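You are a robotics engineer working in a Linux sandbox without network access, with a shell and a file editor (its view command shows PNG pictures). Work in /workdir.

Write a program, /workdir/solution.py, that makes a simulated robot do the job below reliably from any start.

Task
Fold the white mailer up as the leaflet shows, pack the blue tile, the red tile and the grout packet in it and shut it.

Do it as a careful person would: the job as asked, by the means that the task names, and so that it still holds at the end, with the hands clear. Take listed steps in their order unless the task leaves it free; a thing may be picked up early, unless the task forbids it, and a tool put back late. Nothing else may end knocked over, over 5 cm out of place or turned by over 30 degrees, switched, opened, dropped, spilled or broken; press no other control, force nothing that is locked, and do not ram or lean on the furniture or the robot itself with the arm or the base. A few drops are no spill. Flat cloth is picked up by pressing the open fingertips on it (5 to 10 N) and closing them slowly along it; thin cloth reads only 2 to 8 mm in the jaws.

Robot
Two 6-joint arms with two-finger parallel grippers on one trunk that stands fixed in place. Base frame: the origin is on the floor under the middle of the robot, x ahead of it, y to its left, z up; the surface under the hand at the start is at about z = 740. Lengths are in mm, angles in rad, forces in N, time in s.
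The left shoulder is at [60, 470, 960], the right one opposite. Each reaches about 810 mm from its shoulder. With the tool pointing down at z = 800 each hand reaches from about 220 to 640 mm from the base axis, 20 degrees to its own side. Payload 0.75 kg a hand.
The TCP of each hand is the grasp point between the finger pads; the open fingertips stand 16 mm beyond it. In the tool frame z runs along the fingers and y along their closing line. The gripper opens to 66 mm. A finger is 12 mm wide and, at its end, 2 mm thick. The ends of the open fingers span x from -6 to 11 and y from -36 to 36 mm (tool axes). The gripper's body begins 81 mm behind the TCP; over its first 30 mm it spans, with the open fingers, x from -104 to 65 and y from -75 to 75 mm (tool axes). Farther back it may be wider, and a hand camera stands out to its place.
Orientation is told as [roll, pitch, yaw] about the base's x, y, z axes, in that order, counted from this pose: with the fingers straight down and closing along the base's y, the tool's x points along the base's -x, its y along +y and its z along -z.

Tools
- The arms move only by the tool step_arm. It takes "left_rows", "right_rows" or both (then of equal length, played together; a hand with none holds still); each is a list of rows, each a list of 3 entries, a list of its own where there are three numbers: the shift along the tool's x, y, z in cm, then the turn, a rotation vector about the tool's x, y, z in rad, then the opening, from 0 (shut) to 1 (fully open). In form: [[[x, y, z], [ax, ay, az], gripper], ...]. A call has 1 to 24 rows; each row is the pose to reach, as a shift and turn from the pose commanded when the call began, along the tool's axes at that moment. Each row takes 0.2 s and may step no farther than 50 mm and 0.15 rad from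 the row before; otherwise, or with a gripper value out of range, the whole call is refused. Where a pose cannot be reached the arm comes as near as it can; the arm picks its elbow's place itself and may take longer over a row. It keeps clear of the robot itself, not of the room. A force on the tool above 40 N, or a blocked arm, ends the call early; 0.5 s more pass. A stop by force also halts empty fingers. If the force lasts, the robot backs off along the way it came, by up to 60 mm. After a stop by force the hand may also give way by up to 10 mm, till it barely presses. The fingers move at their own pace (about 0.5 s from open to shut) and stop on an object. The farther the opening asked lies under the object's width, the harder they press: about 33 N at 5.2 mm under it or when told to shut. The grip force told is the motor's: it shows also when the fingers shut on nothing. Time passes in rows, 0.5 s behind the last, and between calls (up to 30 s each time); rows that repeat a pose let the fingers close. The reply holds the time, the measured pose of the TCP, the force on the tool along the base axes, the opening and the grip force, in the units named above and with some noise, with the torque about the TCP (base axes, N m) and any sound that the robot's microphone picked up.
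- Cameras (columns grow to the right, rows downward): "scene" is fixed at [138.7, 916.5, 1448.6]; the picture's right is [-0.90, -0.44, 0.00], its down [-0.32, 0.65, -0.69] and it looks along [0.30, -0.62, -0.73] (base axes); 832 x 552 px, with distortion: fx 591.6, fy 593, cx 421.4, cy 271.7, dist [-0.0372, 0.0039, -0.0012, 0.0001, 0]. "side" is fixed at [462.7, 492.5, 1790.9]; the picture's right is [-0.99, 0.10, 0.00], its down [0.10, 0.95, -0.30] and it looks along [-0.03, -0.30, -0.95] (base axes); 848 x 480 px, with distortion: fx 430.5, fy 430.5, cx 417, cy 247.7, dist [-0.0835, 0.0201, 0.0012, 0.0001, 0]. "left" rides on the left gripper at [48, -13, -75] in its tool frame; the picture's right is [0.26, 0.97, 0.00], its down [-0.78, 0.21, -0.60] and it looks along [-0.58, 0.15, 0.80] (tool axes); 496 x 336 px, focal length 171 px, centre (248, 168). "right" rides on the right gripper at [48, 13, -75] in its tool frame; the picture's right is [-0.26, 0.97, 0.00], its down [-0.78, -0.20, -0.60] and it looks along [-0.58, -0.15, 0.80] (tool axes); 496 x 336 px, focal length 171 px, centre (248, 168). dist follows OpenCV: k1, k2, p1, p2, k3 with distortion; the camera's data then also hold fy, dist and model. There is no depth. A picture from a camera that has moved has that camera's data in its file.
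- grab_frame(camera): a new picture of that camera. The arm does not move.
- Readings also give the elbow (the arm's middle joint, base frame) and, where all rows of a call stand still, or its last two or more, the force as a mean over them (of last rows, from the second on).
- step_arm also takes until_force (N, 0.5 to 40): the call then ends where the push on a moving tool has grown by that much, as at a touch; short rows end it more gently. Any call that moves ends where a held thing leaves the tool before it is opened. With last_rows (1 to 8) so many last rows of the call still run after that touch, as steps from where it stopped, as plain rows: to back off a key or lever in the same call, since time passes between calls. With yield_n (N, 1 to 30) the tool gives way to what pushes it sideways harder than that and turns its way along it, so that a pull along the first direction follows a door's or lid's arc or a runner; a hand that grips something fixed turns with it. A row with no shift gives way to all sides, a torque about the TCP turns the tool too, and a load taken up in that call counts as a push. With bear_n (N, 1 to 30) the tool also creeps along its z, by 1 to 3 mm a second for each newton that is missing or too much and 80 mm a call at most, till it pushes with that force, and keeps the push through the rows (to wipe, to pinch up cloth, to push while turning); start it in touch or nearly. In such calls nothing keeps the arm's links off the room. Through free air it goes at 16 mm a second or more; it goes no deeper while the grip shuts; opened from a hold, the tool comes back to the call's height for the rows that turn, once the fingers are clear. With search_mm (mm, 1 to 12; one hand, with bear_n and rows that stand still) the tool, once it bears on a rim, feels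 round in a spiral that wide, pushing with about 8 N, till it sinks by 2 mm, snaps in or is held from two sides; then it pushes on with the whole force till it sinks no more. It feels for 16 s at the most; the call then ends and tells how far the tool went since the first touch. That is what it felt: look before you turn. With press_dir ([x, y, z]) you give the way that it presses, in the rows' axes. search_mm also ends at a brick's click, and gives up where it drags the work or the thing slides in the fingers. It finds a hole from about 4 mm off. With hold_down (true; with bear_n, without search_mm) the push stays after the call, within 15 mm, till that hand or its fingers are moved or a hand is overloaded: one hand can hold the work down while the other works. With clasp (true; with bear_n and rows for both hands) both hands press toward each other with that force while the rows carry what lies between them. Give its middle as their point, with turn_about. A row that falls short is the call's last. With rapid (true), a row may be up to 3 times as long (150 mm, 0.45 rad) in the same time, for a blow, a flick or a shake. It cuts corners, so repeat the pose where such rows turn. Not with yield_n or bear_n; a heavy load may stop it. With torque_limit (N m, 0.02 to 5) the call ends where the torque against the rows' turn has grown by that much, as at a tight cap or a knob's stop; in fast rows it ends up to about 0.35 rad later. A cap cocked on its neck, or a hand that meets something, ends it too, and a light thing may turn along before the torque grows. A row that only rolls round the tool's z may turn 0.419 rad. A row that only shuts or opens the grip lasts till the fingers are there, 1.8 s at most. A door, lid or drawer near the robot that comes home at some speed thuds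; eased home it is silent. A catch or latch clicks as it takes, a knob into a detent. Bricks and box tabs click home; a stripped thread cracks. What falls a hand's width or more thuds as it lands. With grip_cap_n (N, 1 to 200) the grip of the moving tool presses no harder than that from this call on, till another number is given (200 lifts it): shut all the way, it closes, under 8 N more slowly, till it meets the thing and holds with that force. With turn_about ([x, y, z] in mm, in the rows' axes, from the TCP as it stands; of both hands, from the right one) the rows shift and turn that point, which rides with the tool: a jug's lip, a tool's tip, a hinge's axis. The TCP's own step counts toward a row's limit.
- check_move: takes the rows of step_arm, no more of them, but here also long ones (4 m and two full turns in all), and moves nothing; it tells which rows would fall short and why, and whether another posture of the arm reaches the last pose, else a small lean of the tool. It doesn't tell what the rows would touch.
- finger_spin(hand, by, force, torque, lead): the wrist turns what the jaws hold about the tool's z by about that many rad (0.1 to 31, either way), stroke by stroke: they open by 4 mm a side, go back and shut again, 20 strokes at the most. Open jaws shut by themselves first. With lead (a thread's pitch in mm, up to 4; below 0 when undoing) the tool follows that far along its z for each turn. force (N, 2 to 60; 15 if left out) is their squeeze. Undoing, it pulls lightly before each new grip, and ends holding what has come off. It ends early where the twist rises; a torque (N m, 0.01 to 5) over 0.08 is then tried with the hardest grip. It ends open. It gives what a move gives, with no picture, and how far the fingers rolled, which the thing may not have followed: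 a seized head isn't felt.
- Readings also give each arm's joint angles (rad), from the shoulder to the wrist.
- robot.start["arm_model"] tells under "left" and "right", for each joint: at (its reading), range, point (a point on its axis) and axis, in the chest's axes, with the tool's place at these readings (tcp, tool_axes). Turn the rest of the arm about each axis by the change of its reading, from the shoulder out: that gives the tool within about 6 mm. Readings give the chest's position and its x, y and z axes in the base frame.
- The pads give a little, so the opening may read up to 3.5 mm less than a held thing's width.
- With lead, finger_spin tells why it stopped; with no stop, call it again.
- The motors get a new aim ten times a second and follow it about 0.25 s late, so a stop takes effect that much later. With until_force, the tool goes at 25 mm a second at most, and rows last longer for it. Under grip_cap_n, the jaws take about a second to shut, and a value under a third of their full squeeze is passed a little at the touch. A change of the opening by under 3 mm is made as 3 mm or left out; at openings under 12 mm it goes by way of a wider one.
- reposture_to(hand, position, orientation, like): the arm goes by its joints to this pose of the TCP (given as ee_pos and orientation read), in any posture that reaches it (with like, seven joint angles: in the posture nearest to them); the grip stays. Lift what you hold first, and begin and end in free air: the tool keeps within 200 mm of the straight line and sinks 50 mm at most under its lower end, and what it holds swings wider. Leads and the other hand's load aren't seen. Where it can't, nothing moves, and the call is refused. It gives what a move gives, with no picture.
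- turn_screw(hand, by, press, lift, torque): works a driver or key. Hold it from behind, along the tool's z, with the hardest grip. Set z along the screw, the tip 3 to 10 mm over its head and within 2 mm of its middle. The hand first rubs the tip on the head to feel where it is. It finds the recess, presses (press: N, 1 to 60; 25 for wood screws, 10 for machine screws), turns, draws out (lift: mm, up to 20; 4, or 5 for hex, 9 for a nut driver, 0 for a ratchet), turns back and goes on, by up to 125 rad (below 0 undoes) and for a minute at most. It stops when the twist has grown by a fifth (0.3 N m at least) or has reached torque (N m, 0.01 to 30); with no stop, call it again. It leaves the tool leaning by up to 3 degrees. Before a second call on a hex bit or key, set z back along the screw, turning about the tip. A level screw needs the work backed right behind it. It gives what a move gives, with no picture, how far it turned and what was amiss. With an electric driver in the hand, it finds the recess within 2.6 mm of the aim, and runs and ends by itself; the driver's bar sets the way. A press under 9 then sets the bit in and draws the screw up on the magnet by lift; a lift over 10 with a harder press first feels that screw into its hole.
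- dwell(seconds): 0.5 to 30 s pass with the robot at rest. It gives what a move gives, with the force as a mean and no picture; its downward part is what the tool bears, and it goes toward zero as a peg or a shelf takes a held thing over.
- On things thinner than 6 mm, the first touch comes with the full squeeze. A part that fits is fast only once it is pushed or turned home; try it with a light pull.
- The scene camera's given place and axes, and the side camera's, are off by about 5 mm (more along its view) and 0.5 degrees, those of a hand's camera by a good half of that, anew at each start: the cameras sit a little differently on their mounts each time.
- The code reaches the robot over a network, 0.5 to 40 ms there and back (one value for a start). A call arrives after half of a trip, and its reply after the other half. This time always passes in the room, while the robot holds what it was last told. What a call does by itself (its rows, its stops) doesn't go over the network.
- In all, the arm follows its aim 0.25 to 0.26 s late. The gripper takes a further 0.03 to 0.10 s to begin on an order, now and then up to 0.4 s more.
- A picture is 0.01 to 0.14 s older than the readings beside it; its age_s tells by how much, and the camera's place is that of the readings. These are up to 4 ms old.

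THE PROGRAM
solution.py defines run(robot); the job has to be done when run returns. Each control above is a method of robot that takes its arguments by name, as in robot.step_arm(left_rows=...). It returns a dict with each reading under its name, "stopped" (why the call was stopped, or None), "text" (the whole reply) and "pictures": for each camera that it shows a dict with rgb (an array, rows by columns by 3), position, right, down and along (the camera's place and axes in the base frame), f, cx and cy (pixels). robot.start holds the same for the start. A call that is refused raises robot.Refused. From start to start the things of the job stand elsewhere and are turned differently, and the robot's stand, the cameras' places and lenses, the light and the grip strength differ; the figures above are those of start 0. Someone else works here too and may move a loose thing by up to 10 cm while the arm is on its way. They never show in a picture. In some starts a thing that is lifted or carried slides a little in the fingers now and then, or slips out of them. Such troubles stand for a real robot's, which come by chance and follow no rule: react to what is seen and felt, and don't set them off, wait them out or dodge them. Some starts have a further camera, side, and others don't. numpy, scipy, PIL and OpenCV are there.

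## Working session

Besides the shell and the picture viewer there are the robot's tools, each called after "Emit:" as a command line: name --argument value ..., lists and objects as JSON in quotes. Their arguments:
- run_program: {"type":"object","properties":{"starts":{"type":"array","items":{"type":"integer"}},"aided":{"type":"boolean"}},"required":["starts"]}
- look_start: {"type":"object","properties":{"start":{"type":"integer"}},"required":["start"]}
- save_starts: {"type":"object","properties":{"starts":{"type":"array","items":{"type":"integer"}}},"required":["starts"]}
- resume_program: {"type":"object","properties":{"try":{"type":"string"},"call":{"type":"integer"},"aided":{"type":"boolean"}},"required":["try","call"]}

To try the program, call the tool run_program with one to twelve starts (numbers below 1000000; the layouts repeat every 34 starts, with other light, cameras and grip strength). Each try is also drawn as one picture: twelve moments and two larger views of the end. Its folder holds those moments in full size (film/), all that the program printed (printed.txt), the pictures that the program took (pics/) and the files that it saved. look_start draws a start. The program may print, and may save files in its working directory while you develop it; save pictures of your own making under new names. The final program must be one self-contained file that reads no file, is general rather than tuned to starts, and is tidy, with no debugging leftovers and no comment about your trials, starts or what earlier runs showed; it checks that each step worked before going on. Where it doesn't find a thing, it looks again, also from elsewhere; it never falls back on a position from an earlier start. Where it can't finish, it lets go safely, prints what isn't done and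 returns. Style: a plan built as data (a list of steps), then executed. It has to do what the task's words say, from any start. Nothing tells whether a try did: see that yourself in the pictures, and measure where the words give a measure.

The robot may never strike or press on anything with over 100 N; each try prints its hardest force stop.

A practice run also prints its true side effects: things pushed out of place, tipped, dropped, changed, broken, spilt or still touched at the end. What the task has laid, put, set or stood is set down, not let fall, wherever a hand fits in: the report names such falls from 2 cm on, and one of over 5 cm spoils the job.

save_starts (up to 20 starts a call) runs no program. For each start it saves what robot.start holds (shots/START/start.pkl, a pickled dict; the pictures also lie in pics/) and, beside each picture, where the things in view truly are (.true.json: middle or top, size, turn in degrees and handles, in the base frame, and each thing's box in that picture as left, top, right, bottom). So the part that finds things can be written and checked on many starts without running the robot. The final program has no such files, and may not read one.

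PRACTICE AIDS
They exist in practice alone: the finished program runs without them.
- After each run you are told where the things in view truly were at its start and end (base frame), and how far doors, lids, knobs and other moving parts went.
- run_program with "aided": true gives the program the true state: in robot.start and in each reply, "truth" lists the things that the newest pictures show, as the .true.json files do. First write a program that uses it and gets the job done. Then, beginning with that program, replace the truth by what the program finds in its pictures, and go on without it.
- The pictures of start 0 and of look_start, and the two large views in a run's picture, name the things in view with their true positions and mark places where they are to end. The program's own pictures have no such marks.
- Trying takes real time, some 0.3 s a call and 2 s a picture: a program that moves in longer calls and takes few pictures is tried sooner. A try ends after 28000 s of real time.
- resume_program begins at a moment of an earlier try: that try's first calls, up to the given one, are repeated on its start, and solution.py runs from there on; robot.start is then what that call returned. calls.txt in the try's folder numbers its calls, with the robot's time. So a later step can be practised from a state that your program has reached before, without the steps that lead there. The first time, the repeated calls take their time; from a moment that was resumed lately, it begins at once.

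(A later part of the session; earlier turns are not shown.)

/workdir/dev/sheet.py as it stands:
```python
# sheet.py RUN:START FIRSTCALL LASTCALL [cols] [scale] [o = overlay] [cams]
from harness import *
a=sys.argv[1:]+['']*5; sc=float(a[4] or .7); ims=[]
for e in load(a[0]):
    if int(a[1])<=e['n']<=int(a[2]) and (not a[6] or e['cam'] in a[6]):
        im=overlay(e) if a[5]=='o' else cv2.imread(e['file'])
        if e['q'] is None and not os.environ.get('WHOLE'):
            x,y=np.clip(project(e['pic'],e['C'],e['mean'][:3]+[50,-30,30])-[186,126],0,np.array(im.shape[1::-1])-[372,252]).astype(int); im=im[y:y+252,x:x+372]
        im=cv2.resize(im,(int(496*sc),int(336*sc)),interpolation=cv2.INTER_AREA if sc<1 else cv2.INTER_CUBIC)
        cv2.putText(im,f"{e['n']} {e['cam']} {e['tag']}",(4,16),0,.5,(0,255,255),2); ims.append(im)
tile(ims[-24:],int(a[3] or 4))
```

Emit:
run_program --starts '[2,3,4,6,7,8,9,10]' --aided true

```text
start 2: the program ran to its end; ended at 856 s after 551 calls; force stops 0; side effects: none; picture: runs/072_start2/film.png
truly, at the start (base frame, mm): white mailer middle [321.0, 255.0, 741.0], turned -92.0 degrees; blue tile middle [444.0, -240.0, 757.0], turned -1.0 degrees; white mailer inside top [325.0, 255.0, 742.0], turned -92.0 degrees; red tile middle [449.0, -155.0, 757.0], turned -1.0 degrees; grout packet middle [454.0, -70.0, 758.0], turned -7.0 degrees; white mailer back wall middle [416.0, 252.0, 741.0], turned to -0.0 degrees (shut 90.0, open 0.0); white mailer left back ear middle [418.0, 373.0, 741.0], turned to 0.0 degrees (shut 90.0, open 0.0); white mailer left outer wall middle [325.0, 385.0, 741.0], turned to -0.0 degrees (shut 90.0, open 0.0); white mailer front wall middle [226.0, 258.0, 741.0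], turned to 0.0 degrees (shut 90.0, open 0.0); white mailer right back ear middle [410.0, 131.0, 741.0], turned to 0.0 degrees (shut 90.0, open 0.0); white mailer lid middle [510.0, 249.0, 741.0], turned to 0.0 degrees (shut 90.0, open 0.0); white mailer right outer wall middle [317.0, 125.0, 741.0], turned to 0.0 degrees (shut 90.0, open 0.0); white mailer left wall top middle [327.0, 421.0, 741.0], turned to 0.0 degrees (shut 90.0, open 0.0); white mailer left front ear middle [232.0, 379.0, 741.0], turned to -0.0 degrees (shut 90.0, open 0.0); white mailer left lid wing middle [515.0, 362.0, 741.0], turned to 0.0 degrees (shut 90.0, open 0.0); white mailer right wall top middle [315.0, 89.0, 741.0], turned to 0.0 degrees (shut 90.0, open 0.0)
truly, at the end (base frame, mm): white mailer left wall top middle [370.0, 365.0, 809.0], turned to 89.6 degrees (shut 90.0, open 0.0); white mailer left outer wall middle [370.0, 367.0, 775.0], turned to 89.6 degrees (shut 90.0, open 0.0); white mailer left lid wing middle [370.0, 359.0, 781.0], turned to 88.7 degrees (shut 90.0, open 0.0); white mailer left inner wall middle [370.0, 362.0, 776.0], turned to 90.2 degrees (shut 90.0, open 0.0); white mailer lid middle [367.0, 271.0, 807.0], turned to 90.8 degrees (shut 90.0, open 0.0); sample board middle [449.0, -155.0, 744.0], turned -3.0 degrees; white mailer front wall middle [306.0, 273.0, 775.0], turned to 89.2 degrees (shut 90.0, open 0.0); white mailer tuck flap middle [308.0, 273.0, 774.0], turned to 88.8 degrees (shut 90.0, open 0.0); white mailer back wall middle [428.0, 270.0, 775.0], turned to 91.1 degrees (shut 90.0, open 0.0); white mailer right wall top middle [365.0, 178.0, 809.0], turned to 88.4 degrees (shut 90.0, open 0.0); white mailer right lid wing middle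 [364.0, 183.0, 781.0], turned to 88.4 degrees (shut 90.0, open 0.0); white mailer right outer wall middle [365.0, 175.0, 775.0], turned to 89.6 degrees (shut 90.0, open 0.0)
truly, parts that move: white mailer back wall turns from 90 (shut) to 0 (open) degrees: -0 at the start, -0.1 to 91.2 on the way, 91.1 at the end; white mailer left back ear turns from 90 (shut) to 0 (open) degrees: 0 at the start, 0 to 145 on the way, 89.6 at the end; white mailer left outer wall turns from 90 (shut) to 0 (open) degrees: -0 at the start, -0 to 109.4 on the way, 89.6 at the end; white mailer front wall turns from 90 (shut) to 0 (open) degrees: 0 at the start, -0.2 to 91.7 on the way, 89.2 at the end; white mailer right back ear turns from 90 (shut) to 0 (open) degrees: 0 at the start, 0 to 144.1 on the way, 89.5 at the end; white mailer lid turns from 90 (shut) to 0 (open) degrees: 0 at the start, -77.6 to 90.9 on the way, 90.8 at the end; white mailer right outer wall turns from 90 (shut) to 0 (open) degrees: 0 at the start, -2 to 90.3 on the way, 89.6 at the end; white mailer left wall top turns from 90 (shut) to 0 (open) degrees: 0 at the start, -0.5 to 103.3 on the way, 89.6 at the end

start 3: the program ran to its end; ended at 618 s after 357 calls; force stops 0; side effects: sample box left side is still touched; sample box left inner is still touched; picture: runs/072_start3/film.png
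truly, at the start (base frame, mm): white mailer middle [294.0, 215.0, 741.0], turned -119.0 degrees; blue tile middle [532.0, -102.0, 757.0], turned 156.0 degrees; white mailer inside top [297.0, 213.0, 742.0], turned -119.0 degrees; red tile middle [494.0, -178.0, 757.0], turned 156.0 degrees; grout packet middle [456.0, -255.0, 758.0], turned 151.0 degrees; sample board middle [494.0, -178.0, 744.0], turned 154.0 degrees; white mailer back wall middle [377.0, 169.0, 741.0], turned to -0.0 degrees (shut 90.0, open 0.0); white mailer right back ear middle [318.0, 64.0, 741.0], turned to 0.0 degrees (shut 90.0, open 0.0); white mailer right outer wall middle [231.0, 101.0, 741.0], turned to 0.0 degrees (shut 90.0, open 0.0); white mailer right lid wing middle [406.0, 24.0, 741.0], turned to 0.0 degrees (shut 90.0, open 0.0); white mailer lid middle [459.0, 124.0, 741.0], turned to 0.0 degrees (shut 90.0, open 0.0); white mailer right wall top middle [214.0, 69.0, 741.0], turned to 0.0 degrees (shut 90.0, open 0.0); white mailer right inner wall middle [197.0, 37.0, 741.0], turned to 0.0 degrees (shut 90.0, open 0.0); white mailer left back ear middle [433.0, 276.0, 741.0], turned to 0.0 degrees (shut 90.0, open 0.0); white mailer front wall middle [210.0, 260.0, 741.0], turned to 0.0 degrees (shut 90.0, open 0.0); white mailer left outer wall middle [356.0, 329.0, 741.0], turned to -0.0 degrees (shut 90.0, open 0.0)
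truly, at the end (base frame, mm): white mailer middle [368.0, 334.0, 741.0], turned -107.0 degrees; blue tile middle [532.0, -102.0, 757.0], turned 156.0 degrees; white mailer inside top [371.0, 333.0, 742.0], turned -107.0 degrees; red tile middle [494.0, -178.0, 757.0], turned 156.0 degrees; grout packet middle [456.0, -255.0, 758.0], turned 151.0 degrees; white mailer left inner wall middle [394.0, 422.0, 776.0], turned to 90.6 degrees (shut 90.0, open 0.0); white mailer left outer wall middle [395.0, 426.0, 775.0], turned to 89.7 degrees (shut 90.0, open 0.0); white mailer left wall top middle [395.0, 424.0, 809.0], turned to 89.8 degrees (shut 90.0, open 0.0); white mailer front wall middle [309.0, 352.0, 775.0], turned to 90.2 degrees (shut 90.0, open 0.0); white mailer back wall middle [426.0, 317.0, 775.0], turned to 89.7 degrees (shut 90.0, open 0.0); white mailer left lid wing middle [496.0, 414.0, 857.0], turned to 0.6 degrees (shut 90.0, open 0.0); white mailer lid middle [463.0, 306.0, 855.0], turned to -38.9 degrees (shut 90.0, open 0.0); white mailer right front ear middle [308.0, 253.0, 773.0], turned to 86.1 degrees (shut 90.0, open 0.0); white mailer right back ear middle [373.0, 233.0, 774.0], turned to 85.2 degrees (shut 90.0, open 0.0); white mailer right outer wall middle [331.0, 214.0, 758.0], turned to 29.3 degrees (shut 90.0, open 0.0); white mailer tuck flap middle [518.0, 289.0, 926.0], turned to -0.0 degrees (shut 90.0, open 0.0)
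truly, parts that move: white mailer back wall turns from 90 (shut) to 0 (open) degrees: -0 at the start, -0 to 91.3 on the way, 89.7 at the end; white mailer right back ear turns from 90 (shut) to 0 (open) degrees: 0 at the start, 0 to 144.5 on the way, 85.2 at the end; white mailer right outer wall turns from 90 (shut) to 0 (open) degrees: 0 at the start, -3.8 to 71.5 on the way, 29.3 at the end; white mailer right lid wing turns from 90 (shut) to 0 (open) degrees: 0 at the start, 0 to 0.5 on the way, 0.4 at the end; white mailer lid turns from 90 (shut) to 0 (open) degrees: 0 at the start, -78.7 to 0.1 on the way, -38.9 at the end; white mailer right wall top turns from 90 (shut) to 0 (open) degrees: 0 at the start, -0.3 to 9.4 on the way, 1.1 at the end; white mailer right inner wall turns from 90 (shut) to 0 (open) degrees: 0 at the start, 0 to 9.8 on the way, 1.2 at the end; white mailer left back ear turns from 90 (shut) to 0 (open) degrees: 0 at the start, 0 to 143.4 on the way, 89.6 at the end
Could not roll in the right side: the right arm cannot reach that far
Could not slide the mailer between the hands: the left arm cannot reach that far
Could not slide the mailer between the hands: the left arm cannot reach that far

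start 4: the program ran to its end; ended at 880 s after 549 calls; force stops 0; side effects: none; picture: runs/072_start4/film.png
truly, at the start (base frame, mm): white mailer middle [347.0, 235.0, 741.0], turned -98.0 degrees; blue tile middle [442.0, -256.0, 757.0], turned 15.0 degrees; white mailer inside top [351.0, 235.0, 742.0], turned -98.0 degrees; red tile middle [423.0, -173.0, 757.0], turned 15.0 degrees; grout packet middle [404.0, -91.0, 758.0], turned 10.0 degrees; sample board middle [423.0, -173.0, 744.0], turned 13.0 degrees; white mailer right outer wall middle [328.0, 107.0, 741.0], turned to 0.0 degrees (shut 90.0, open 0.0); white mailer right wall top middle [322.0, 71.0, 741.0], turned to 0.0 degrees (shut 90.0, open 0.0); white mailer right front ear middle [237.0, 130.0, 741.0], turned to -0.0 degrees (shut 90.0, open 0.0); white mailer right inner wall middle [317.0, 35.0, 741.0], turned to 0.0 degrees (shut 90.0, open 0.0); white mailer right back ear middle [422.0, 102.0, 741.0], turned to 0.0 degrees (shut 90.0, open 0.0); white mailer front wall middle [253.0, 249.0, 741.0], turned to 0.0 degrees (shut 90.0, open 0.0); white mailer back wall middle [441.0, 221.0, 741.0], turned to -0.0 degrees (shut 90.0, open 0.0); white mailer right lid wing middle [518.0, 95.0, 741.0], turned to 0.0 degrees (shut 90.0, open 0.0); white mailer lid middle [534.0, 207.0, 741.0], turned to 0.0 degrees (shut 90.0, open 0.0); white mailer left outer wall middle [366.0, 364.0, 741.0], turned to -0.0 degrees (shut 90.0, open 0.0)
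truly, at the end (base frame, mm): white mailer left wall top middle [371.0, 362.0, 809.0], turned to 88.9 degrees (shut 90.0, open 0.0); white mailer left outer wall middle [371.0, 364.0, 775.0], turned to 89.6 degrees (shut 90.0, open 0.0); white mailer left lid wing middle [370.0, 356.0, 781.0], turned to 88.8 degrees (shut 90.0, open 0.0); white mailer left inner wall middle [371.0, 359.0, 776.0], turned to 90.8 degrees (shut 90.0, open 0.0); sample board middle [423.0, -173.0, 744.0], turned 13.0 degrees; white mailer lid middle [367.0, 268.0, 807.0], turned to 90.8 degrees (shut 90.0, open 0.0); white mailer front wall middle [306.0, 271.0, 775.0], turned to 89.2 degrees (shut 90.0, open 0.0); white mailer tuck flap middle [308.0, 271.0, 774.0], turned to 88.8 degrees (shut 90.0, open 0.0); white mailer back wall middle [427.0, 266.0, 775.0], turned to 91.1 degrees (shut 90.0, open 0.0); white mailer right wall top middle [363.0, 175.0, 809.0], turned to 87.2 degrees (shut 90.0, open 0.0); white mailer right lid wing middle [362.0, 181.0, 781.0], turned to 89.2 degrees (shut 90.0, open 0.0); white mailer right inner wall middle [363.0, 178.0, 776.0], turned to 92.2 degrees (shut 90.0, open 0.0); white mailer right outer wall middle [363.0, 172.0, 775.0], turned to 89.6 degrees (shut 90.0, open 0.0)
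truly, parts that move: white mailer right outer wall turns from 90 (shut) to 0 (open) degrees: 0 at the start, -1.5 to 90.3 on the way, 89.6 at the end; white mailer right wall top turns from 90 (shut) to 0 (open) degrees: 0 at the start, -0.2 to 90.9 on the way, 87.2 at the end; white mailer right front ear turns from 90 (shut) to 0 (open) degrees: -0 at the start, -0 to 144.2 on the way, 89.5 at the end; white mailer right inner wall turns from 90 (shut) to 0 (open) degrees: 0 at the start, 0 to 107.5 on the way, 92.2 at the end; white mailer right back ear turns from 90 (shut) to 0 (open) degrees: 0 at the start, 0 to 142.6 on the way, 89.5 at the end; white mailer front wall turns from 90 (shut) to 0 (open) degrees: 0 at the start, -0.2 to 91.7 on the way, 89.2 at the end; white mailer back wall turns from 90 (shut) to 0 (open) degrees: -0 at the start, -0 to 91.7 on the way, 91.1 at the end; white mailer right lid wing turns from 90 (shut) to 0 (open) degrees: 0 at the start, 0 to 94.3 on the way, 89.2 at the end

start 6: the program ran to its end; ended at 974 s after 627 calls; force stops 0; side effects: none; picture: runs/072_start6/film.png
truly, at the start (base frame, mm): white mailer middle [353.0, 398.0, 741.0], turned -99.0 degrees; blue tile middle [483.0, -64.0, 757.0], turned -35.0 degrees; white mailer inside top [356.0, 398.0, 742.0], turned -99.0 degrees; red tile middle [534.0, 4.0, 757.0], turned -35.0 degrees; grout packet middle [584.0, 72.0, 758.0], turned -40.0 degrees; white mailer back wall middle [446.0, 383.0, 741.0], turned to -0.0 degrees (shut 90.0, open 0.0); white mailer lid middle [539.0, 367.0, 741.0], turned to 0.0 degrees (shut 90.0, open 0.0); white mailer left back ear middle [465.0, 502.0, 741.0], turned to 0.0 degrees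 (shut 90.0, open 0.0); white mailer right back ear middle [425.0, 264.0, 741.0], turned to 0.0 degrees (shut 90.0, open 0.0); white mailer left outer wall middle [374.0, 526.0, 741.0], turned to -0.0 degrees (shut 90.0, open 0.0); white mailer left lid wing middle [559.0, 479.0, 741.0], turned to 0.0 degrees (shut 90.0, open 0.0); white mailer right outer wall middle [331.0, 270.0, 741.0], turned to 0.0 degrees (shut 90.0, open 0.0); white mailer right lid wing middle [521.0, 255.0, 741.0], turned to 0.0 degrees (shut 90.0, open 0.0); white mailer front wall middle [259.0, 414.0, 741.0], turned to 0.0 degrees (shut 90.0, open 0.0); white mailer left wall top middle [380.0, 562.0, 741.0], turned to 0.0 degrees (shut 90.0, open 0.0); sample board middle [534.0, 4.0, 744.0], turned -37.0 degrees
truly, at the end (base frame, mm): white mailer left wall top middle [351.0, 363.0, 809.0], turned to 89.0 degrees (shut 90.0, open 0.0); white mailer left lid wing middle [351.0, 357.0, 781.0], turned to 88.4 degrees (shut 90.0, open 0.0); white mailer left outer wall middle [351.0, 365.0, 775.0], turned to 89.6 degrees (shut 90.0, open 0.0); white mailer left inner wall middle [351.0, 360.0, 776.0], turned to 91.2 degrees (shut 90.0, open 0.0); white mailer lid middle [354.0, 269.0, 807.0], turned to 90.8 degrees (shut 90.0, open 0.0); white mailer right wall top middle [358.0, 175.0, 809.0], turned to 88.5 degrees (shut 90.0, open 0.0); white mailer right outer wall middle [358.0, 173.0, 775.0], turned to 89.6 degrees (shut 90.0, open 0.0); white mailer right inner wall middle [358.0, 178.0, 776.0], turned to 90.9 degrees (shut 90.0, open 0.0); white mailer right lid wing middle [357.0, 181.0, 781.0], turned to 89.2 degrees (shut 90.0, open 0.0); white mailer front wall middle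 [293.0, 267.0, 775.0], turned to 89.2 degrees (shut 90.0, open 0.0); white mailer back wall middle [415.0, 271.0, 775.0], turned to 91.1 degrees (shut 90.0, open 0.0); sample board middle [557.0, -13.0, 744.0], turned -36.0 degrees
truly, parts that move: white mailer back wall turns from 90 (shut) to 0 (open) degrees: -0 at the start, -0.4 to 91.1 on the way, 91.1 at the end; white mailer lid turns from 90 (shut) to 0 (open) degrees: 0 at the start, -78.8 to 90.9 on the way, 90.8 at the end; white mailer left back ear turns from 90 (shut) to 0 (open) degrees: 0 at the start, 0 to 145.6 on the way, 89.6 at the end; white mailer right back ear turns from 90 (shut) to 0 (open) degrees: 0 at the start, 0 to 144.8 on the way, 89.6 at the end; white mailer left outer wall turns from 90 (shut) to 0 (open) degrees: -0 at the start, -0 to 110 on the way, 89.6 at the end; white mailer left lid wing turns from 90 (shut) to 0 (open) degrees: 0 at the start, 0 to 92.1 on the way, 88.4 at the end; white mailer right outer wall turns from 90 (shut) to 0 (open) degrees: 0 at the start, -2.5 to 90.3 on the way, 89.6 at the end; white mailer right lid wing turns from 90 (shut) to 0 (open) degrees: 0 at the start, 0 to 93.7 on the way, 89.2 at the end
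Could not press the lid shut: it did not come out as it should
Could not fold the wings in: the left hand has no room to work
Could not fold the wings in: the left hand has no room to work

start 7: the program ran to its end; ended at 902 s after 576 calls; force stops 0; side effects: none; picture: runs/072_start7/film.png
truly, at the start (base frame, mm): white mailer middle [353.0, 249.0, 741.0], turned -73.0 degrees; blue tile middle [385.0, -144.0, 757.0], turned -102.0 degrees; white mailer inside top [357.0, 250.0, 742.0], turned -73.0 degrees; red tile middle [467.0, -164.0, 757.0], turned -102.0 degrees; grout packet middle [550.0, -185.0, 758.0], turned -107.0 degrees; white mailer right outer wall middle [391.0, 124.0, 741.0], turned to 0.0 degrees (shut 90.0, open 0.0); white mailer right wall top middle [402.0, 90.0, 741.0], turned to 0.0 degrees (shut 90.0, open 0.0); white mailer right back ear middle [478.0, 161.0, 741.0], turned to 0.0 degrees (shut 90.0, open 0.0); white mailer right front ear middle [299.0, 106.0, 741.0], turned to -0.0 degrees (shut 90.0, open 0.0); white mailer back wall middle [444.0, 277.0, 741.0], turned to -0.0 degrees (shut 90.0, open 0.0); white mailer front wall middle [263.0, 221.0, 741.0], turned to 0.0 degrees (shut 90.0, open 0.0); white mailer right inner wall middle [413.0, 55.0, 741.0], turned to 0.0 degrees (shut 90.0, open 0.0); white mailer right lid wing middle [568.0, 196.0, 741.0], turned to 0.0 degrees (shut 90.0, open 0.0); white mailer left outer wall middle [315.0, 373.0, 741.0], turned to -0.0 degrees (shut 90.0, open 0.0); white mailer lid middle [534.0, 304.0, 741.0], turned to 0.0 degrees (shut 90.0, open 0.0); white mailer left back ear middle [407.0, 391.0, 741.0], turned to 0.0 degrees (shut 90.0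, open 0.0)
truly, at the end (base frame, mm): white mailer left wall top middle [363.0, 356.0, 809.0], turned to 88.2 degrees (shut 90.0, open 0.0); white mailer left lid wing middle [362.0, 350.0, 781.0], turned to 88.4 degrees (shut 90.0, open 0.0); white mailer left inner wall middle [363.0, 354.0, 776.0], turned to 91.9 degrees (shut 90.0, open 0.0); sample board middle [467.0, -164.0, 744.0], turned -104.0 degrees; white mailer lid middle [363.0, 262.0, 807.0], turned to 90.8 degrees (shut 90.0, open 0.0); white mailer front wall middle [301.0, 262.0, 775.0], turned to 89.2 degrees (shut 90.0, open 0.0); white mailer tuck flap middle [303.0, 262.0, 774.0], turned to 88.8 degrees (shut 90.0, open 0.0); white mailer back wall middle [423.0, 262.0, 775.0], turned to 91.1 degrees (shut 90.0, open 0.0); white mailer right wall top middle [363.0, 169.0, 809.0], turned to 87.1 degrees (shut 90.0, open 0.0); white mailer right lid wing middle [362.0, 174.0, 781.0], turned to 89.2 degrees (shut 90.0, open 0.0); white mailer right outer wall middle [363.0, 166.0, 775.0], turned to 89.6 degrees (shut 90.0, open 0.0)
truly, parts that move: white mailer right outer wall turns from 90 (shut) to 0 (open) degrees: 0 at the start, -1.6 to 90.3 on the way, 89.6 at the end; white mailer right wall top turns from 90 (shut) to 0 (open) degrees: 0 at the start, -0.3 to 100.9 on the way, 87.1 at the end; white mailer right back ear turns from 90 (shut) to 0 (open) degrees: 0 at the start, 0 to 142.4 on the way, 89.5 at the end; white mailer right front ear turns from 90 (shut) to 0 (open) degrees: -0 at the start, -0 to 144.8 on the way, 89.5 at the end; white mailer back wall turns from 90 (shut) to 0 (open) degrees: -0 at the start, -0.7 to 91.2 on the way, 91.1 at the end; white mailer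 front wall turns from 90 (shut) to 0 (open) degrees: 0 at the start, 0 to 91.7 on the way, 89.2 at the end; white mailer right inner wall turns from 90 (shut) to 0 (open) degrees: 0 at the start, 0 to 103.5 on the way, 92.3 at the end; white mailer right lid wing turns from 90 (shut) to 0 (open) degrees: 0 at the start, 0 to 94 on the way, 89.2 at the end

start 8: the program ran to its end; ended at 936 s after 592 calls; force stops 0; side effects: none; picture: runs/072_start8/film.png
truly, at the start (base frame, mm): white mailer middle [386.0, 381.0, 741.0], turned -102.0 degrees; blue tile middle [535.0, 88.0, 757.0], turned 175.0 degrees; white mailer inside top [390.0, 381.0, 742.0], turned -102.0 degrees; red tile middle [524.0, 4.0, 757.0], turned 175.0 degrees; grout packet middle [514.0, -80.0, 758.0], turned 170.0 degrees; white mailer front wall middle [293.0, 400.0, 741.0], turned to 0.0 degrees (shut 90.0, open 0.0); white mailer right inner wall middle [345.0, 183.0, 741.0], turned to 0.0 degrees (shut 90.0, open 0.0); white mailer back wall middle [479.0, 362.0, 741.0], turned to -0.0 degrees (shut 90.0, open 0.0); white mailer right outer wall middle [360.0, 254.0, 741.0], turned to 0.0 degrees (shut 90.0, open 0.0); white mailer left outer wall middle [412.0, 509.0, 741.0], turned to -0.0 degrees (shut 90.0, open 0.0); white mailer right front ear middle [270.0, 282.0, 741.0], turned to -0.0 degrees (shut 90.0, open 0.0); white mailer left front ear middle [318.0, 518.0, 741.0], turned to -0.0 degrees (shut 90.0, open 0.0); sample board middle [524.0, 4.0, 744.0], turned 173.0 degrees; white mailer right back ear middle [453.0, 244.0, 741.0], turned to 0.0 degrees (shut 90.0, open 0.0); white mailer right wall top middle [352.0, 218.0, 741.0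], turned to 0.0 degrees (shut 90.0, open 0.0); white mailer left back ear middle [501.0, 481.0, 741.0], turned to 0.0 degrees (shut 90.0, open 0.0)
truly, at the end (base frame, mm): white mailer left wall top middle [358.0, 365.0, 809.0], turned to 88.0 degrees (shut 90.0, open 0.0); white mailer left lid wing middle [357.0, 360.0, 781.0], turned to 88.4 degrees (shut 90.0, open 0.0); white mailer left outer wall middle [358.0, 368.0, 775.0], turned to 89.6 degrees (shut 90.0, open 0.0); white mailer left inner wall middle [358.0, 363.0, 776.0], turned to 92.2 degrees (shut 90.0, open 0.0); white mailer lid middle [356.0, 272.0, 807.0], turned to 90.8 degrees (shut 90.0, open 0.0); white mailer right wall top middle [353.0, 178.0, 809.0], turned to 87.4 degrees (shut 90.0, open 0.0); white mailer right outer wall middle [353.0, 176.0, 775.0], turned to 89.6 degrees (shut 90.0, open 0.0); white mailer right inner wall middle [353.0, 181.0, 776.0], turned to 92.0 degrees (shut 90.0, open 0.0); white mailer right lid wing middle [353.0, 184.0, 781.0], turned to 89.2 degrees (shut 90.0, open 0.0); white mailer front wall middle [294.0, 273.0, 775.0], turned to 89.2 degrees (shut 90.0, open 0.0); sample board middle [522.0, -18.0, 744.0], turned 174.0 degrees; white mailer back wall middle [416.0, 270.0, 775.0], turned to 91.1 degrees (shut 90.0, open 0.0)
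truly, parts that move: white mailer front wall turns from 90 (shut) to 0 (open) degrees: 0 at the start, -0.6 to 91.7 on the way, 89.2 at the end; white mailer right inner wall turns from 90 (shut) to 0 (open) degrees: 0 at the start, 0 to 102.3 on the way, 92 at the end; white mailer back wall turns from 90 (shut) to 0 (open) degrees: -0 at the start, -0 to 91.7 on the way, 91.1 at the end; white mailer right outer wall turns from 90 (shut) to 0 (open) degrees: 0 at the start, -2 to 90.3 on the way, 89.6 at the end; white mailer left outer wall turns from 90 (shut) to 0 (open) degrees: -0 at the start, -0 to 109.2 on the way, 89.6 at the end; white mailer right front ear turns from 90 (shut) to 0 (open) degrees: -0 at the start, -0 to 143.8 on the way, 89.5 at the end; white mailer left front ear turns from 90 (shut) to 0 (open) degrees: -0 at the start, -0 to 143.6 on the way, 89.6 at the end; white mailer right back ear turns from 90 (shut) to 0 (open) degrees: 0 at the start, 0 to 143.7 on the way, 89.5 at the end
Could not press the lid shut: it did not come out as it should
Could not fold the wings in: the left hand has no room to work
Could not fold the wings in: the left hand has no room to work

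start 9: the program ran to its end; ended at 909 s after 509 calls; force stops 0; side effects: none; picture: runs/072_start9/film.png
truly, at the start (base frame, mm): white mailer middle [407.0, 283.0, 741.0], turned -77.0 degrees; blue tile middle [534.0, -186.0, 757.0], turned 71.0 degrees; white mailer inside top [411.0, 284.0, 742.0], turned -77.0 degrees; red tile middle [454.0, -156.0, 757.0], turned 71.0 degrees; grout packet middle [375.0, -126.0, 758.0], turned 66.0 degrees; sample board middle [454.0, -156.0, 744.0], turned 69.0 degrees; white mailer right inner wall middle [451.0, 86.0, 741.0], turned to 0.0 degrees (shut 90.0, open 0.0); white mailer right front ear middle [342.0, 145.0, 741.0], turned to -0.0 degrees (shut 90.0, open 0.0); white mailer right wall top middle [443.0, 121.0, 741.0], turned to 0.0 degrees (shut 90.0, open 0.0); white mailer front wall middle [314.0, 263.0, 741.0], turned to 0.0 degrees (shut 90.0, open 0.0); white mailer right outer wall middle [435.0, 156.0, 741.0], turned to 0.0 degrees (shut 90.0, open 0.0); white mailer left front ear middle [289.0, 381.0, 741.0], turned to -0.0 degrees (shut 90.0, open 0.0); white mailer back wall middle [499.0, 304.0, 741.0], turned to -0.0 degrees (shut 90.0, open 0.0); white mailer left outer wall middle [378.0, 410.0, 741.0], turned to -0.0 degrees (shut 90.0, open 0.0); white mailer right back ear middle [524.0, 186.0, 741.0], turned to 0.0 degrees (shut 90.0, open 0.0); white mailer left wall top middle [370.0, 446.0, 741.0], turned to 0.0 degrees (shut 90.0, open 0.0)
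truly, at the end (base frame, mm): white mailer middle [370.0, 272.0, 741.0], turned -95.0 degrees; blue tile middle [534.0, -186.0, 757.0], turned 71.0 degrees; white mailer inside top [374.0, 272.0, 742.0], turned -95.0 degrees; red tile middle [454.0, -156.0, 757.0], turned 71.0 degrees; grout packet middle [375.0, -126.0, 758.0], turned 66.0 degrees; white mailer right lid wing middle [465.0, 151.0, 854.0], turned to 0.5 degrees (shut 90.0, open 0.0); white mailer right wall top middle [363.0, 178.0, 809.0], turned to 87.6 degrees (shut 90.0, open 0.0); white mailer right back ear middle [397.0, 176.0, 774.0], turned to 89.5 degrees (shut 90.0, open 0.0); white mailer right outer wall middle [363.0, 176.0, 775.0], turned to 89.6 degrees (shut 90.0, open 0.0); white mailer right inner wall middle [363.0, 181.0, 776.0], turned to 91.8 degrees (shut 90.0, open 0.0); white mailer right front ear middle [329.0, 181.0, 774.0], turned to 89.5 degrees (shut 90.0, open 0.0); white mailer tuck flap middle [535.0, 259.0, 919.0], turned to -0.0 degrees (shut 90.0, open 0.0); white mailer lid middle [474.0, 264.0, 853.0], turned to -41.9 degrees (shut 90.0, open 0.0); sample board middle [454.0, -156.0, 744.0], turned 69.0 degrees; white mailer back wall middle [432.0, 267.0, 775.0], turned to 88.7 degrees (shut 90.0, open 0.0); white mailer front wall middle [309.0, 277.0, 775.0], turned to 88.9 degrees (shut 90.0, open 0.0)
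truly, parts that move: white mailer right inner wall turns from 90 (shut) to 0 (open) degrees: 0 at the start, 0 to 105.9 on the way, 91.8 at the end; white mailer right front ear turns from 90 (shut) to 0 (open) degrees: -0 at the start, -0 to 145.7 on the way, 89.5 at the end; white mailer right wall top turns from 90 (shut) to 0 (open) degrees: 0 at the start, -0.2 to 95.3 on the way, 87.6 at the end; white mailer front wall turns from 90 (shut) to 0 (open) degrees: 0 at the start, -0.4 to 91.7 on the way, 88.9 at the end; white mailer right outer wall turns from 90 (shut) to 0 (open) degrees: 0 at the start, -2.1 to 90.3 on the way, 89.6 at the end; white mailer left front ear turns from 90 (shut) to 0 (open) degrees: -0 at the start, -0 to 144.5 on the way, 89.6 at the end; white mailer back wall turns from 90 (shut) to 0 (open) degrees: -0 at the start, -0.2 to 90.9 on the way, 88.7 at the end; white mailer left outer wall turns from 90 (shut) to 0 (open) degrees: -0 at the start, -0 to 102.7 on the way, 89.6 at the end
Could not pack the blue tile: it did not come out as it should
Could not pack the blue tile: it did not come out as it should
Could not pack the blue tile: it did not come out as it should

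start 10: the program ran to its end; ended at 972 s after 613 calls; force stops 0; side effects: none; picture: runs/072_start10/film.png
truly, at the start (base frame, mm): white mailer middle [378.0, 314.0, 741.0], turned -69.0 degrees; blue tile middle [502.0, -40.0, 757.0], turned 83.0 degrees; white mailer inside top [381.0, 315.0, 742.0], turned -69.0 degrees; red tile middle [418.0, -27.0, 757.0], turned 83.0 degrees; grout packet middle [335.0, -13.0, 758.0], turned 78.0 degrees; white mailer left back ear middle [421.0, 460.0, 741.0], turned to 0.0 degrees (shut 90.0, open 0.0); white mailer left outer wall middle [331.0, 435.0, 741.0], turned to -0.0 degrees (shut 90.0, open 0.0); white mailer back wall middle [466.0, 348.0, 741.0], turned to -0.0 degrees (shut 90.0, open 0.0); white mailer left wall top middle [317.0, 469.0, 741.0], turned to 0.0 degrees (shut 90.0, open 0.0); white mailer left lid wing middle [514.0, 488.0, 741.0], turned to 0.0 degrees (shut 90.0, open 0.0); white mailer left inner wall middle [304.0, 502.0, 741.0], turned to 0.0 degrees (shut 90.0, open 0.0); white mailer lid middle [554.0, 382.0, 741.0], turned to 0.0 degrees (shut 90.0, open 0.0); white mailer left front ear middle [247.0, 392.0, 741.0], turned to -0.0 degrees (shut 90.0, open 0.0); white mailer front wall middle [289.0, 279.0, 741.0], turned to 0.0 degrees (shut 90.0, open 0.0); white mailer right back ear middle [508.0, 235.0, 741.0], turned to 0.0 degrees (shut 90.0, open 0.0); white mailer tuck flap middle [638.0, 415.0, 741.0], turned to -0.0 degrees (shut 90.0, open 0.0)
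truly, at the end (base frame, mm): white mailer left wall top middle [361.0, 360.0, 809.0], turned to 89.5 degrees (shut 90.0, open 0.0); white mailer left lid wing middle [360.0, 355.0, 781.0], turned to 88.5 degrees (shut 90.0, open 0.0); white mailer left inner wall middle [361.0, 358.0, 776.0], turned to 90.5 degrees (shut 90.0, open 0.0); white mailer lid middle [359.0, 267.0, 807.0], turned to 90.8 degrees (shut 90.0, open 0.0); white mailer front wall middle [298.0, 267.0, 775.0], turned to 89.2 degrees (shut 90.0, open 0.0); white mailer tuck flap middle [300.0, 267.0, 774.0], turned to 88.8 degrees (shut 90.0, open 0.0); white mailer back wall middle [420.0, 266.0, 775.0], turned to 91.1 degrees (shut 90.0, open 0.0); sample board middle [415.0, -51.0, 744.0], turned 83.0 degrees; white mailer right wall top middle [359.0, 173.0, 809.0], turned to 87.6 degrees (shut 90.0, open 0.0); white mailer right lid wing middle [358.0, 178.0, 781.0], turned to 88.4 degrees (shut 90.0, open 0.0); white mailer right inner wall middle [359.0, 175.0, 776.0], turned to 92.4 degrees (shut 90.0, open 0.0); white mailer right outer wall middle [359.0, 171.0, 775.0], turned to 89.6 degrees (shut 90.0, open 0.0)
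truly, parts that move: white mailer left back ear turns from 90 (shut) to 0 (open) degrees: 0 at the start, 0 to 144 on the way, 89.6 at the end; white mailer left outer wall turns from 90 (shut) to 0 (open) degrees: -0 at the start, -0 to 109.4 on the way, 89.6 at the end; white mailer back wall turns from 90 (shut) to 0 (open) degrees: -0 at the start, -0.1 to 91.7 on the way, 91.1 at the end; white mailer left wall top turns from 90 (shut) to 0 (open) degrees: 0 at the start, -1 to 103.4 on the way, 89.5 at the end; white mailer left lid wing turns from 90 (shut) to 0 (open) degrees: 0 at the start, 0 to 92.5 on the way, 88.5 at the end; white mailer left inner wall turns from 90 (shut) to 0 (open) degrees: 0 at the start, 0 to 102.8 on the way, 90.5 at the end; white mailer lid turns from 90 (shut) to 0 (open) degrees: 0 at the start, -78.8 to 90.9 on the way, 90.8 at the end; white mailer left front ear turns from 90 (shut) to 0 (open) degrees: -0 at the start, -0 to 145.2 on the way, 89.6 at the end
Could not crease the right front ear: the right front ear does not stand
```

```bash
cd /workdir; for s in 6 8; do grep -A22 "MARK tuck_in" runs/072_start$s/log.txt | sed -E 's/  +/ /g' | cut -c1-150 | head -9; done; sed -n '/^def press_lid/,$p' dev/parts/g_shut.py
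```

```text
599 MARK tuck_in t=936 real 1493
601 look l 44/45 T~110/104 | 
602 down L [ -1 -40 68] miss [ 0.8 -0.7 -1.2] g 0.0 F [0 2 6] | L=90 T=90
604 pressed L [ -1 -41 66] miss [ 1. -0.6 0.6] g 0.0 F [ 1 2 23] | 
609 look lrsi 497/564 L:94 T:90 lw:90 rw:91 | 
609 MARK press_lid t=950 real 1512
609 PRINT Could not press the lid shut: it did not come out as it should @ | 
618 look lrsi 875/979 L:95 T:90 rw:81 lw:87 rw~81/89 | 
618 chose 0 None
564 MARK tuck_in t=899 real 1483
566 look l 48/52 | 
567 down L [ -1 -40 68] miss [ 0.7 -1. -0.7] g 0.0 F [-1 2 5] | L=90 T=90
569 pressed L [ -1 -40 66] miss [ 1.2 -0.8 1.1] g 0.0 F [-1 0 20] | 
574 look lrsi 606/689 L:89 T:87 lw:88 rw:79 rw~79/89 | 
574 MARK press_lid t=913 real 1504
574 PRINT Could not press the lid shut: it did not come out as it should @ | 
583 look lrsi 947/1101 L:94 T:111 rw:79 lw:80 rw~79/89 lw~80/88 T~111/89 | 
583 chose 0 None
def press_lid(job):
    rig = job.rig

    def tool(closing, lid, clear=0.0):
        return against(job, "lid", {"lid": lid}, [0, TUCK_HINGE - 19], -W, compass(closing), clear)

    way = job.approach("left", (90, 270, 180, 0), lambda way: [
        (tool(way, job.angle("lid"), 35), {}), (tool(way, 90), {"lid": 90})], 0, ["lid", "tuck", "front"])
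    rig.move("left", [tool(way, lid) for lid in steps(job.angle("lid"), 90, 2)], speed=8)
    note(job, "down")
    rig.move("left", tool(way, 90), push=-14 * W * (rig.miss("left")[2] > -6), rest=2)
    note(job, "pressed", "left", "right")
    job.lid_home = rig.miss("left")[2] > -3
    rig.move("left", tool(way, 90, 50), speed=10, rest=5)
    job.expect({"lid": 90, "tuck": 90}, 2)
    job.look(measure=["lid", "tuck", *WINGS])


def shut(job):
    return job.lid_home and tuck_inside(job) and slope_of(job, "lid") > 175
```

```bash
cd /workdir; grep -A60 "MARK leave_ears" runs/072_start3/log.txt | sed -E 's/  +/ /g' | cut -c1-210 | head -32; grep -E "route|chose" runs/072_start3/log.txt | cut -c1-100
```

```text
288 MARK leave_ears t=477 real 800
290 look l 171/201 | 
294 look r 257/267 | 
296 tilted L [-97 -1 20] miss [-0.2 0.9 0.2] g 5.3 F [1 2 2] | tilt=11
300 under R [177 -29 52] miss [-1.8 -3.6 0. ] g 64.3 F [ 9 -3 3] | ro=9 rr=6 ri=6 x=349 tilt=0
302 grip R [190 -34 25] miss [ 0.5 1. -1.2] g 1.0 F [-1 0 6] | ro=7 rr=9 ri=10 y=260
306 look lr 449/495 ri:9 | 
306 MARK take_right_side t=502 real 839
309 look l 89/112 | 
313 ears L [102 3 60] miss [-0.6 -1.9 1.6] g 66.0 F [7 5 4] | rbe=117 ro=11 ri=8 F=90 rfe=112
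314 (10, 20, 66.0) R [176 -32 55] miss [-1.4 -0.8 0.8] g 66.0 F [ 1 0 -7] | ro=14 rr=5 ri=5
315 (50, 8, 66.0) R [143 -32 105] miss [-2.4 -1. 2.4] g 66.0 F [ 8 -3 1] | ro=49 rfe=114
316 (72, 8, 66.0) R [108 -32 125] miss [-0.8 -1.1 -0.9] g 66.0 F [10 -2 4] | ro=72
317 (42, 4, 66.0) R [153 -33 98] miss [-0.1 0.2 -1. ] g 66.0 F [-11 5 -6] | rbe=119 ro=44 rr=2 ri=2
320 look lr 438/489 ro:39 | rbe=87 ro=40 rfe=87 y=267
320 MARK raise_right_side t=521 real 875
324 look l 125/157 | tilt=2
326 pinned L [-48 -13 1] miss [0.4 1. 1. ] g 0.0 F [ 1 0 11] | tilt=0
326 PRINT Could not roll in the right side: the right arm cannot reach that far @play:884 < move:930 < swing_right_side:1804 | 
335 LOST lrsi 281/925 L:51 T:112 ro:63 ri:71 rw:0 rfe:90 rbe:87 lw:111 ro~63/30 L~51/-39 ri~141/2 T~112/-0 rfe~90/86 d~-20,-82 | rbe=85 ro=30 L=-39 x=371 y=348 yaw=-109
335 look lrsi 1304/1433 L:-40 T:1 ro:28 ri:3 rw:-0 rfe:87 rbe:86 lw:1 d~20,82 | 
339 look l 231/251 | 
341 route [ 366.5 347.8 -109.1] to [345. 260. -94.] | 
341 PRINT Could not slide the mailer between the hands: the left arm cannot reach that far @play:884 < move:930 < tow:1902 < slide_mailer:1913 | 
351 look lrsi 1150/1396 L:-39 T:0 ro:28 ri:1 rw:-0 rfe:83 rbe:80 lw:1 rbe~80/85 | x=367 y=332 yaw=-107
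355 look l 178/235 | 
357 route [ 363. 333.7 -107.1] to [345. 260. -94.] | y=334
357 PRINT Could not slide the mailer between the hands: the left arm cannot reach that far @play:884 < move:930 < tow:1902 < slide_mailer:1913 | 
357 STOP
36 chose 2 (-72, 1)
64 route [ 291.6  210.5 -116.9] to [345. 260. -94.] | 
68 route [341.2 256.9 -95.4] to [345. 260. -94.] | 
341 route [ 366.5  347.8 -109.1] to [345. 260. -94.] | 
357 route [ 363.   333.7 -107.1] to [345. 260. -94.] | y=334
```

```bash
cd /workdir; grep -A60 "MARK roll_right_side" runs/072_start9/log.txt | sed -E 's/  +/ /g' | cut -c1-150 | head -14; cat dev/parts/f_pack.py; grep -A4 "^def wings_inside\|^def tuck_inside" dev/parts/g_shut.py
```

```text
349 MARK roll_right_side t=571 real 940
354 sight 0.63 blue 530 -190 749 73 | err -4 -4 0 yaw 2 tilt 0
354 sight 0.84 red 451 -160 749 71 | err -3 -4 0 yaw 0 tilt 0
354 sight 0.65 grou 368 -129 749 70 | err -7 -3 0 yaw 4 tilt 0
357 sight 0.75 blue 347 -488 740 60 | err -187 -302 -9 yaw -11 tilt 0
364 sight 0.63 blue 530 -189 749 71 | err -4 -3 0 yaw 0 tilt 0
367 sight 0.80 blue 345 -491 740 60 | err -189 -305 -9 yaw -11 tilt 0
374 sight 0.63 blue 530 -190 749 72 | err -4 -4 0 yaw 1 tilt 0
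377 sight 0.78 blue 347 -489 740 59 | err -187 -303 -9 yaw -12 tilt 0
385 sight 0.63 blue 530 -190 749 73 | err -4 -4 0 yaw 2 tilt 0
388 sight 0.76 blue 345 -490 740 59 | err -189 -304 -9 yaw -12 tilt 0
396 sight 0.65 blue 530 -190 749 73 | err -4 -4 0 yaw 2 tilt 0
396 MARK pack blue tile t=676 real 1038
396 PRINT Could not pack the blue tile: it did not come out as it should @ | 
# ----------------------------------------------------------------- packing

GRIP_FORCE = {"blue tile": 28, "red tile": 28, "grout packet": 12}
GRASPS = [(spin, lean, roll) for roll in both_ways(0, 8) for lean in both_ways(0, 12, 24, 36, 48) for spin in (1, -1)]


def grasp(spin, lean, roll):
    """The tool's pose in a thing's frame, when it holds the thing across its width."""
    cant = turn(roll * DEG * U)
    height = 4 + 5 * abs(np.sin(lean * DEG)) + 25 * abs(np.sin(roll * DEG))
    return hand_pose(np.eye(4), height * W, cant @ slant(lean, U), cant @ (spin * V))


def berth(job, name):
    return job.belief.base() @ pose(about_z(90 * DEG), BERTHS[name])


def packed(job, name):
    """Whether a thing lies in the box, clear of where the wings and the tuck come down."""
    return name in job.things and all(covers(job.belief.base() @ pose(None, 5 * V), (168, 122), corner)
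                                      for corner in place(job.things[name], block(name)))


def reaches(job, hand, tool, opening, points):
    rows = job.rig.posture(hand, [raised(tool, 45), tool])[0]
    return rows is not None and all(job.rig.gap(hand, q, opening, points) > 2 for q in rows)


def grips(job, hand, name, frame, ways):
    """Those of some ways of gripping a thing for which a hand has room at a place."""
    points = job.obstacles(without=[name, "board", "floor"])
    return [way for way in ways if reaches(job, hand, frame @ grasp(*way), SIZES[name][1], points)]


def check_grip(job, hand, name):
    if abs(job.rig.arms[hand].width - SIZES[name][1] + 1) > 6:
        raise Slip(f"the {name} is not in the {hand} hand")


def pick_up(job, hand, name, way):
    """Lifts a thing, and tells whether it was still where it had been seen."""
    rig, first = job.rig, job.things[name]
    job.go(hand, raised(first, 45) @ grasp(*way), OPEN, 2, [first @ grasp(*way)])
    if not sight(job, name, [rig.view(hand)]):
        return find_things(job, name)
    if np.abs(place(first, block(name)) - place(job.things[name], block(name))).max() > 15:
        return False
    tool = job.things[name] @ grasp(*way)
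    rig.move(hand, [raised(tool, 25), tool], speed=10, rest=1)
    rig.grip(hand, 0, grip_cap_n=GRIP_FORCE[name])
    note(job, "gripped", hand)
    del job.things[name]
    check_grip(job, hand, name)
    rig.arms[hand].load = inverse(grasp(*way)), SIZES[name]
    rig.move(hand, raised(tool, 45), speed=12)
    return True


def slid_by(job, hand, name):
    """How far a thing has slid along its length in the fingers."""
    held = job.rig.tool(hand) @ job.rig.arms[hand].load[0]
    frame, shown = fit_thing(name, [job.rig.view(hand, load=False)], held)
    note(job, f"held {shown:.2f} {(inverse(held) @ frame)[:2, 3]}", hand, thing=(name, frame))
    along, across = (inverse(held) @ frame)[:2, 3]
    return along if shown > 0.3 and abs(across) < 5 and abs(along) > 3 else 0.0


def set_down(job, hand, name, way, goal, drop):
    """Takes a held thing over the place that a function gives, and lowers it by so much until it stands."""
    rig = job.rig
    for _ in range(4):
        job.go(hand, raised(goal(), drop) @ grasp(*way), 0, 2, [goal() @ grasp(*way)])
        rig.settle(hand)
        check_grip(job, hand, name)
        if in_mailer(job, goal()[:2, 3]) and job.look(hand, *rig.fixed) > 15:
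            continue
        tool = goal() @ pose(None, -slid_by(job, hand, name) * U) @ grasp(*way)
        rig.move(hand, [raised(tool, drop), raised(tool, 6)], speed=14)
        rig.move(hand, raised(tool, -1.5), speed=4, rest=1)
        note(job, "down", hand)
        if rig.miss(hand)[2] > -9:
            rig.arms[hand].load = None
            rig.grip(hand, SIZES[name][1] + 6)
            rig.move(hand, raised(tool, drop), speed=20, rest=1, grip_cap_n=200)
            return sight(job, name, [rig.view(hand)])
        rig.move(hand, raised(tool, drop), speed=14)
    raise Failure(f"the {name} does not go down")


def carry(job, hand, name, ways, goal, drop):
    job.park(OTHER[hand])
    way = job.roomiest(hand, ways, lambda way: [(raised(goal(), h) @ grasp(*way), {}) for h in (drop, 0)],
                       SIZES[name][1] + 4, ["floor", *SIZES], enough=5)
    if pick_up(job, hand, name, way):
        set_down(job, hand, name, way, goal, drop)


def draw_nearer(job, name):
    """Hooks the shut fingers over the far edge of a thing that no hand can grip, and draws it towards the middle."""
    rig, frame, points = job.rig, job.things[name], job.obstacles(without=[name, "board"])
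    away = unit(np.r_[frame[:2, 3] - [330, 0], 0])
    for tilt, hand, spin in product((0, 20, 35, 50), SIDES, (1, -1)):
        outward = unit(away + unit(np.r_[frame[:2, 3] - rig.arms[hand].shoulder[:2], 0]))
        reach = np.min(np.divide(SIZES[name], 2) / np.maximum(np.abs(outward @ frame[:3, :3]), 1e-6))
        tool = hand_pose(np.eye(4), place(frame, SIZES[name][2] * W) + reach * outward, slant(tilt, outward),
                         spin * np.cross(W, outward), TIP + [7 * spin, 0, -11])
        shift = pose(None, -45 * outward)
        if reaches(job, hand, tool, 0, points) and reaches(job, hand, shift @ tool, 0, points):
            job.park(OTHER[hand])
            job.go(hand, raised(tool, 45), 0, 0, [tool])
            rig.move(hand, pose(None, 5 * outward) @ tool, speed=10)
            rig.move(hand, [shift @ tool, raised(shift @ tool, 45)], speed=6)
            note(job, "drawn", hand, hand)
            return find_things(job, name)
    raise Failure(f"the {name} is out of reach")


def relay(job, name, onward):
    """Brings a thing to a free place from which the left hand can take it in one of some ways."""
    points = job.obstacles(without=[name])
    spots = [lying_at(x, y, yaw * DEG) for y in (*both_ways(0, 30, 60, 80, 100), 115, -130, -160)
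             for x in (350, 380, 320, 410, 295, 440) for yaw in both_ways(90, 120, 60, 150)]
    spots = [spot for spot in spots
             if box_distance(place(inverse(spot), points), np.zeros(3), np.array([SIZES[name][0] / 2, 36, 300])) > 12]
    for hand in SIDES:
        picks = grips(job, hand, name, job.things[name], GRASPS)[:4]
        for spot in spots:
            if (puts := grips(job, hand, name, spot, picks)) and grips(job, "left", name, spot, onward):
                return carry(job, hand, name, puts, spot.copy, 45)
    draw_nearer(job, name)


def pack(job, name):
    """Brings a thing into the box with the left hand, by way of the right one if it lies too far off."""
    find_things(job, *(other for other in GOODS if not packed(job, other)))
    for _ in range(8):
        if name not in job.things:
            find_things(job, name)
        if packed(job, name):
            return
        walls = job.obstacles(without=["floor", *SIZES])
        onward = [way for way in product((1, -1), both_ways(0, 10, 20), (0,))
                  if reaches(job, "left", berth(job, name) @ grasp(*way), 54, walls)]
        for _ in range(2):
            job.things[name] = job.things[name] @ pose(about_z(np.pi))
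            if ways := grips(job, "left", name, job.things[name], onward):
                carry(job, "left", name, ways, partial(berth, job, name), 90 - BERTHS[name][2])
                break
        else:
            relay(job, name, onward)
def wings_inside(job):
    return bent(job, "lid", 28) and all(bent(job, wing, 84) for wing in WINGS)


def fold_tuck(job):
--
def tuck_inside(job):
    edge = place(job.local("tuck"), [0, 312, 0])
    return wings_inside(job) and edge[1] > -HALF_WIDTH - 2 and edge[2] < HEIGHT - 3
```

```bash
cd /workdir/dev; python3 sheet.py 72:9 351 357 2 0.8 - >/dev/null; sed -n '/^def sight/,/^def survey/p' parts/c_start.py; sed -n '/^def tint/,/^class Failure/p' parts/a_core.py; grep -n "^SIZES\|^COLOURED\|^GOODS\|^BERTHS\|^GRID\|^MAP" -A1 parts/*.py | cut -c1-200
```

```text
def sight(job, name, views):
    """Notes where some views show a thing, and tells whether they do."""
    spot = spot_thing(name, views)
    if spot is None:
        return False
    height = SIZES["board"][2] * ("board" not in job.things or covers(job.things["board"], SIZES["board"], spot))
    frame, shown = fit_thing(name, views, lying_at(*spot, 0, BERTHS[name][2] if in_mailer(job, spot) else height))
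    note(job, f"sight {shown:.2f}", thing=(name, frame))
    if shown > 0.6:
        job.things[name] = min((frame, frame @ pose(about_z(np.pi))),
                               key=lambda turned: angle_between(turned, job.things.get(name, frame)))
    return shown > 0.6


def find_things(job, *names):
    """Looks from one place after another until some things have all been seen."""
    for hand, lookout in LOOKOUTS:
        if hand in job.calibrated:
            job.park(OTHER[hand])
            job.go(hand, lookout, OPEN, 2)
            views = [job.rig.view(name) for name in (hand, *job.rig.fixed)]
            names = [name for name in names if not sight(job, name, views)]
            if not names:
                return
    raise Failure(f"the {names[0]} is not to be seen")


def survey(job):
def tint(rgb, name):
    """Above zero where a picture has the colour of a thing, or white."""
    level = np.log(cv2.GaussianBlur(rgb.astype(np.float32), (0, 0), 0.8) + 10)
    red, blue = level[..., 0] - level[..., 1], level[..., 2] - level[..., 1]
    return np.minimum(*{"blue tile": (blue - red - 0.22, -red), "red tile": (red + blue / 2 - 0.33, 0.05 - blue),
                        "grout packet": (blue - 0.1, red - 0.02),
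                        "white": (0.22 - abs(red) - abs(blue), level[..., 1] - 4.6)}[name])


def spot_thing(name, views):
    """The x and y at which some views show most of a thing's colour, if they show it."""
    votes = sum(shown * (tint(rgb, name) > 0) for rgb, shown in (overhead(view, 20) for view in views))
    votes = cv2.GaussianBlur(votes.astype(np.float32), (0, 0), 4) * (GRID[..., 0] < 760)
    return GRID.reshape(-1, 2)[votes.argmax()] if votes.max() > 0.4 * COLOURED[name] else None


def fit_thing(name, views, frame):
    """The frame near a given one in which a thing's outline best covers its colours, and what share of it shows."""
    scores = []
    for view in views:
        own, white = (np.clip(tint(view.picture["rgb"], colour) / 0.08 + 0.5, 0, 1) for colour in (name, "white"))
        scores.append(~view.hidden * (np.maximum(2 * own, 0.7 * white) - 1))

    def patches(frame):
        for view, score in zip(views, scores):
            pixels = project(view.picture, view.camera, place(frame, block(name)))
            x, y, width, height = cv2.boundingRect(np.clip(pixels, 0, np.subtract(score.shape[::-1], 2)).astype(int))
            outline = cv2.convexHull(((pixels - [x, y]) * 16).round().astype(np.int32))
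            mask = cv2.fillConvexPoly(np.zeros((height + 1, width + 1), np.uint8), outline, 255, cv2.LINE_AA, 4)
            yield mask * score[y:y + height + 1, x:x + width + 1], cv2.contourArea(outline) / 256

    def cover(frame):
        return sum(patch.sum() for patch, _ in patches(frame))

    def climb(frame):
        for size in np.repeat([8, 4, 2, 1, 0.5], 4):
            frame = max((frame @ pose(about_z(spin / 40), [x, y, 0])
                         for x, y, spin in size * np.r_[np.zeros((1, 3)), np.eye(3), -np.eye(3)]), key=cover)
        return frame

    frame = max((climb(frame @ pose(about_z(yaw * DEG))) for yaw in (0, -60, 60)), key=cover)
    return frame, max((patch > 0).sum() / max(area, 1) for patch, area in patches(frame)) / COLOURED[name]


# ------------------------------------------------------------------- robot


class Failure(Exception):
parts/a_core.py:664:SIZES = {"blue tile": (100, 50, 16), "red tile": (100, 50, 16), "grout packet": (70, 45, 18), "board": (140, 260, 9)}
parts/a_core.py:665:BERTHS = {"blue tile": (-31, 3, CARD), "red tile": (31, 3, CARD), "grout packet": (0, 3, CARD + 16)}
parts/a_core.py:666:COLOURED = {"blue tile": 0.8, "red tile": 0.8, "grout packet": 0.35}
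parts/a_core.py:667:GOODS = list(BERTHS)
parts/a_core.py-668-CELL = 4.0
parts/a_core.py:669:GRID = np.mgrid[100:960:CELL, -440:760:CELL].transpose(1, 2, 0)
parts/a_core.py-670-
```

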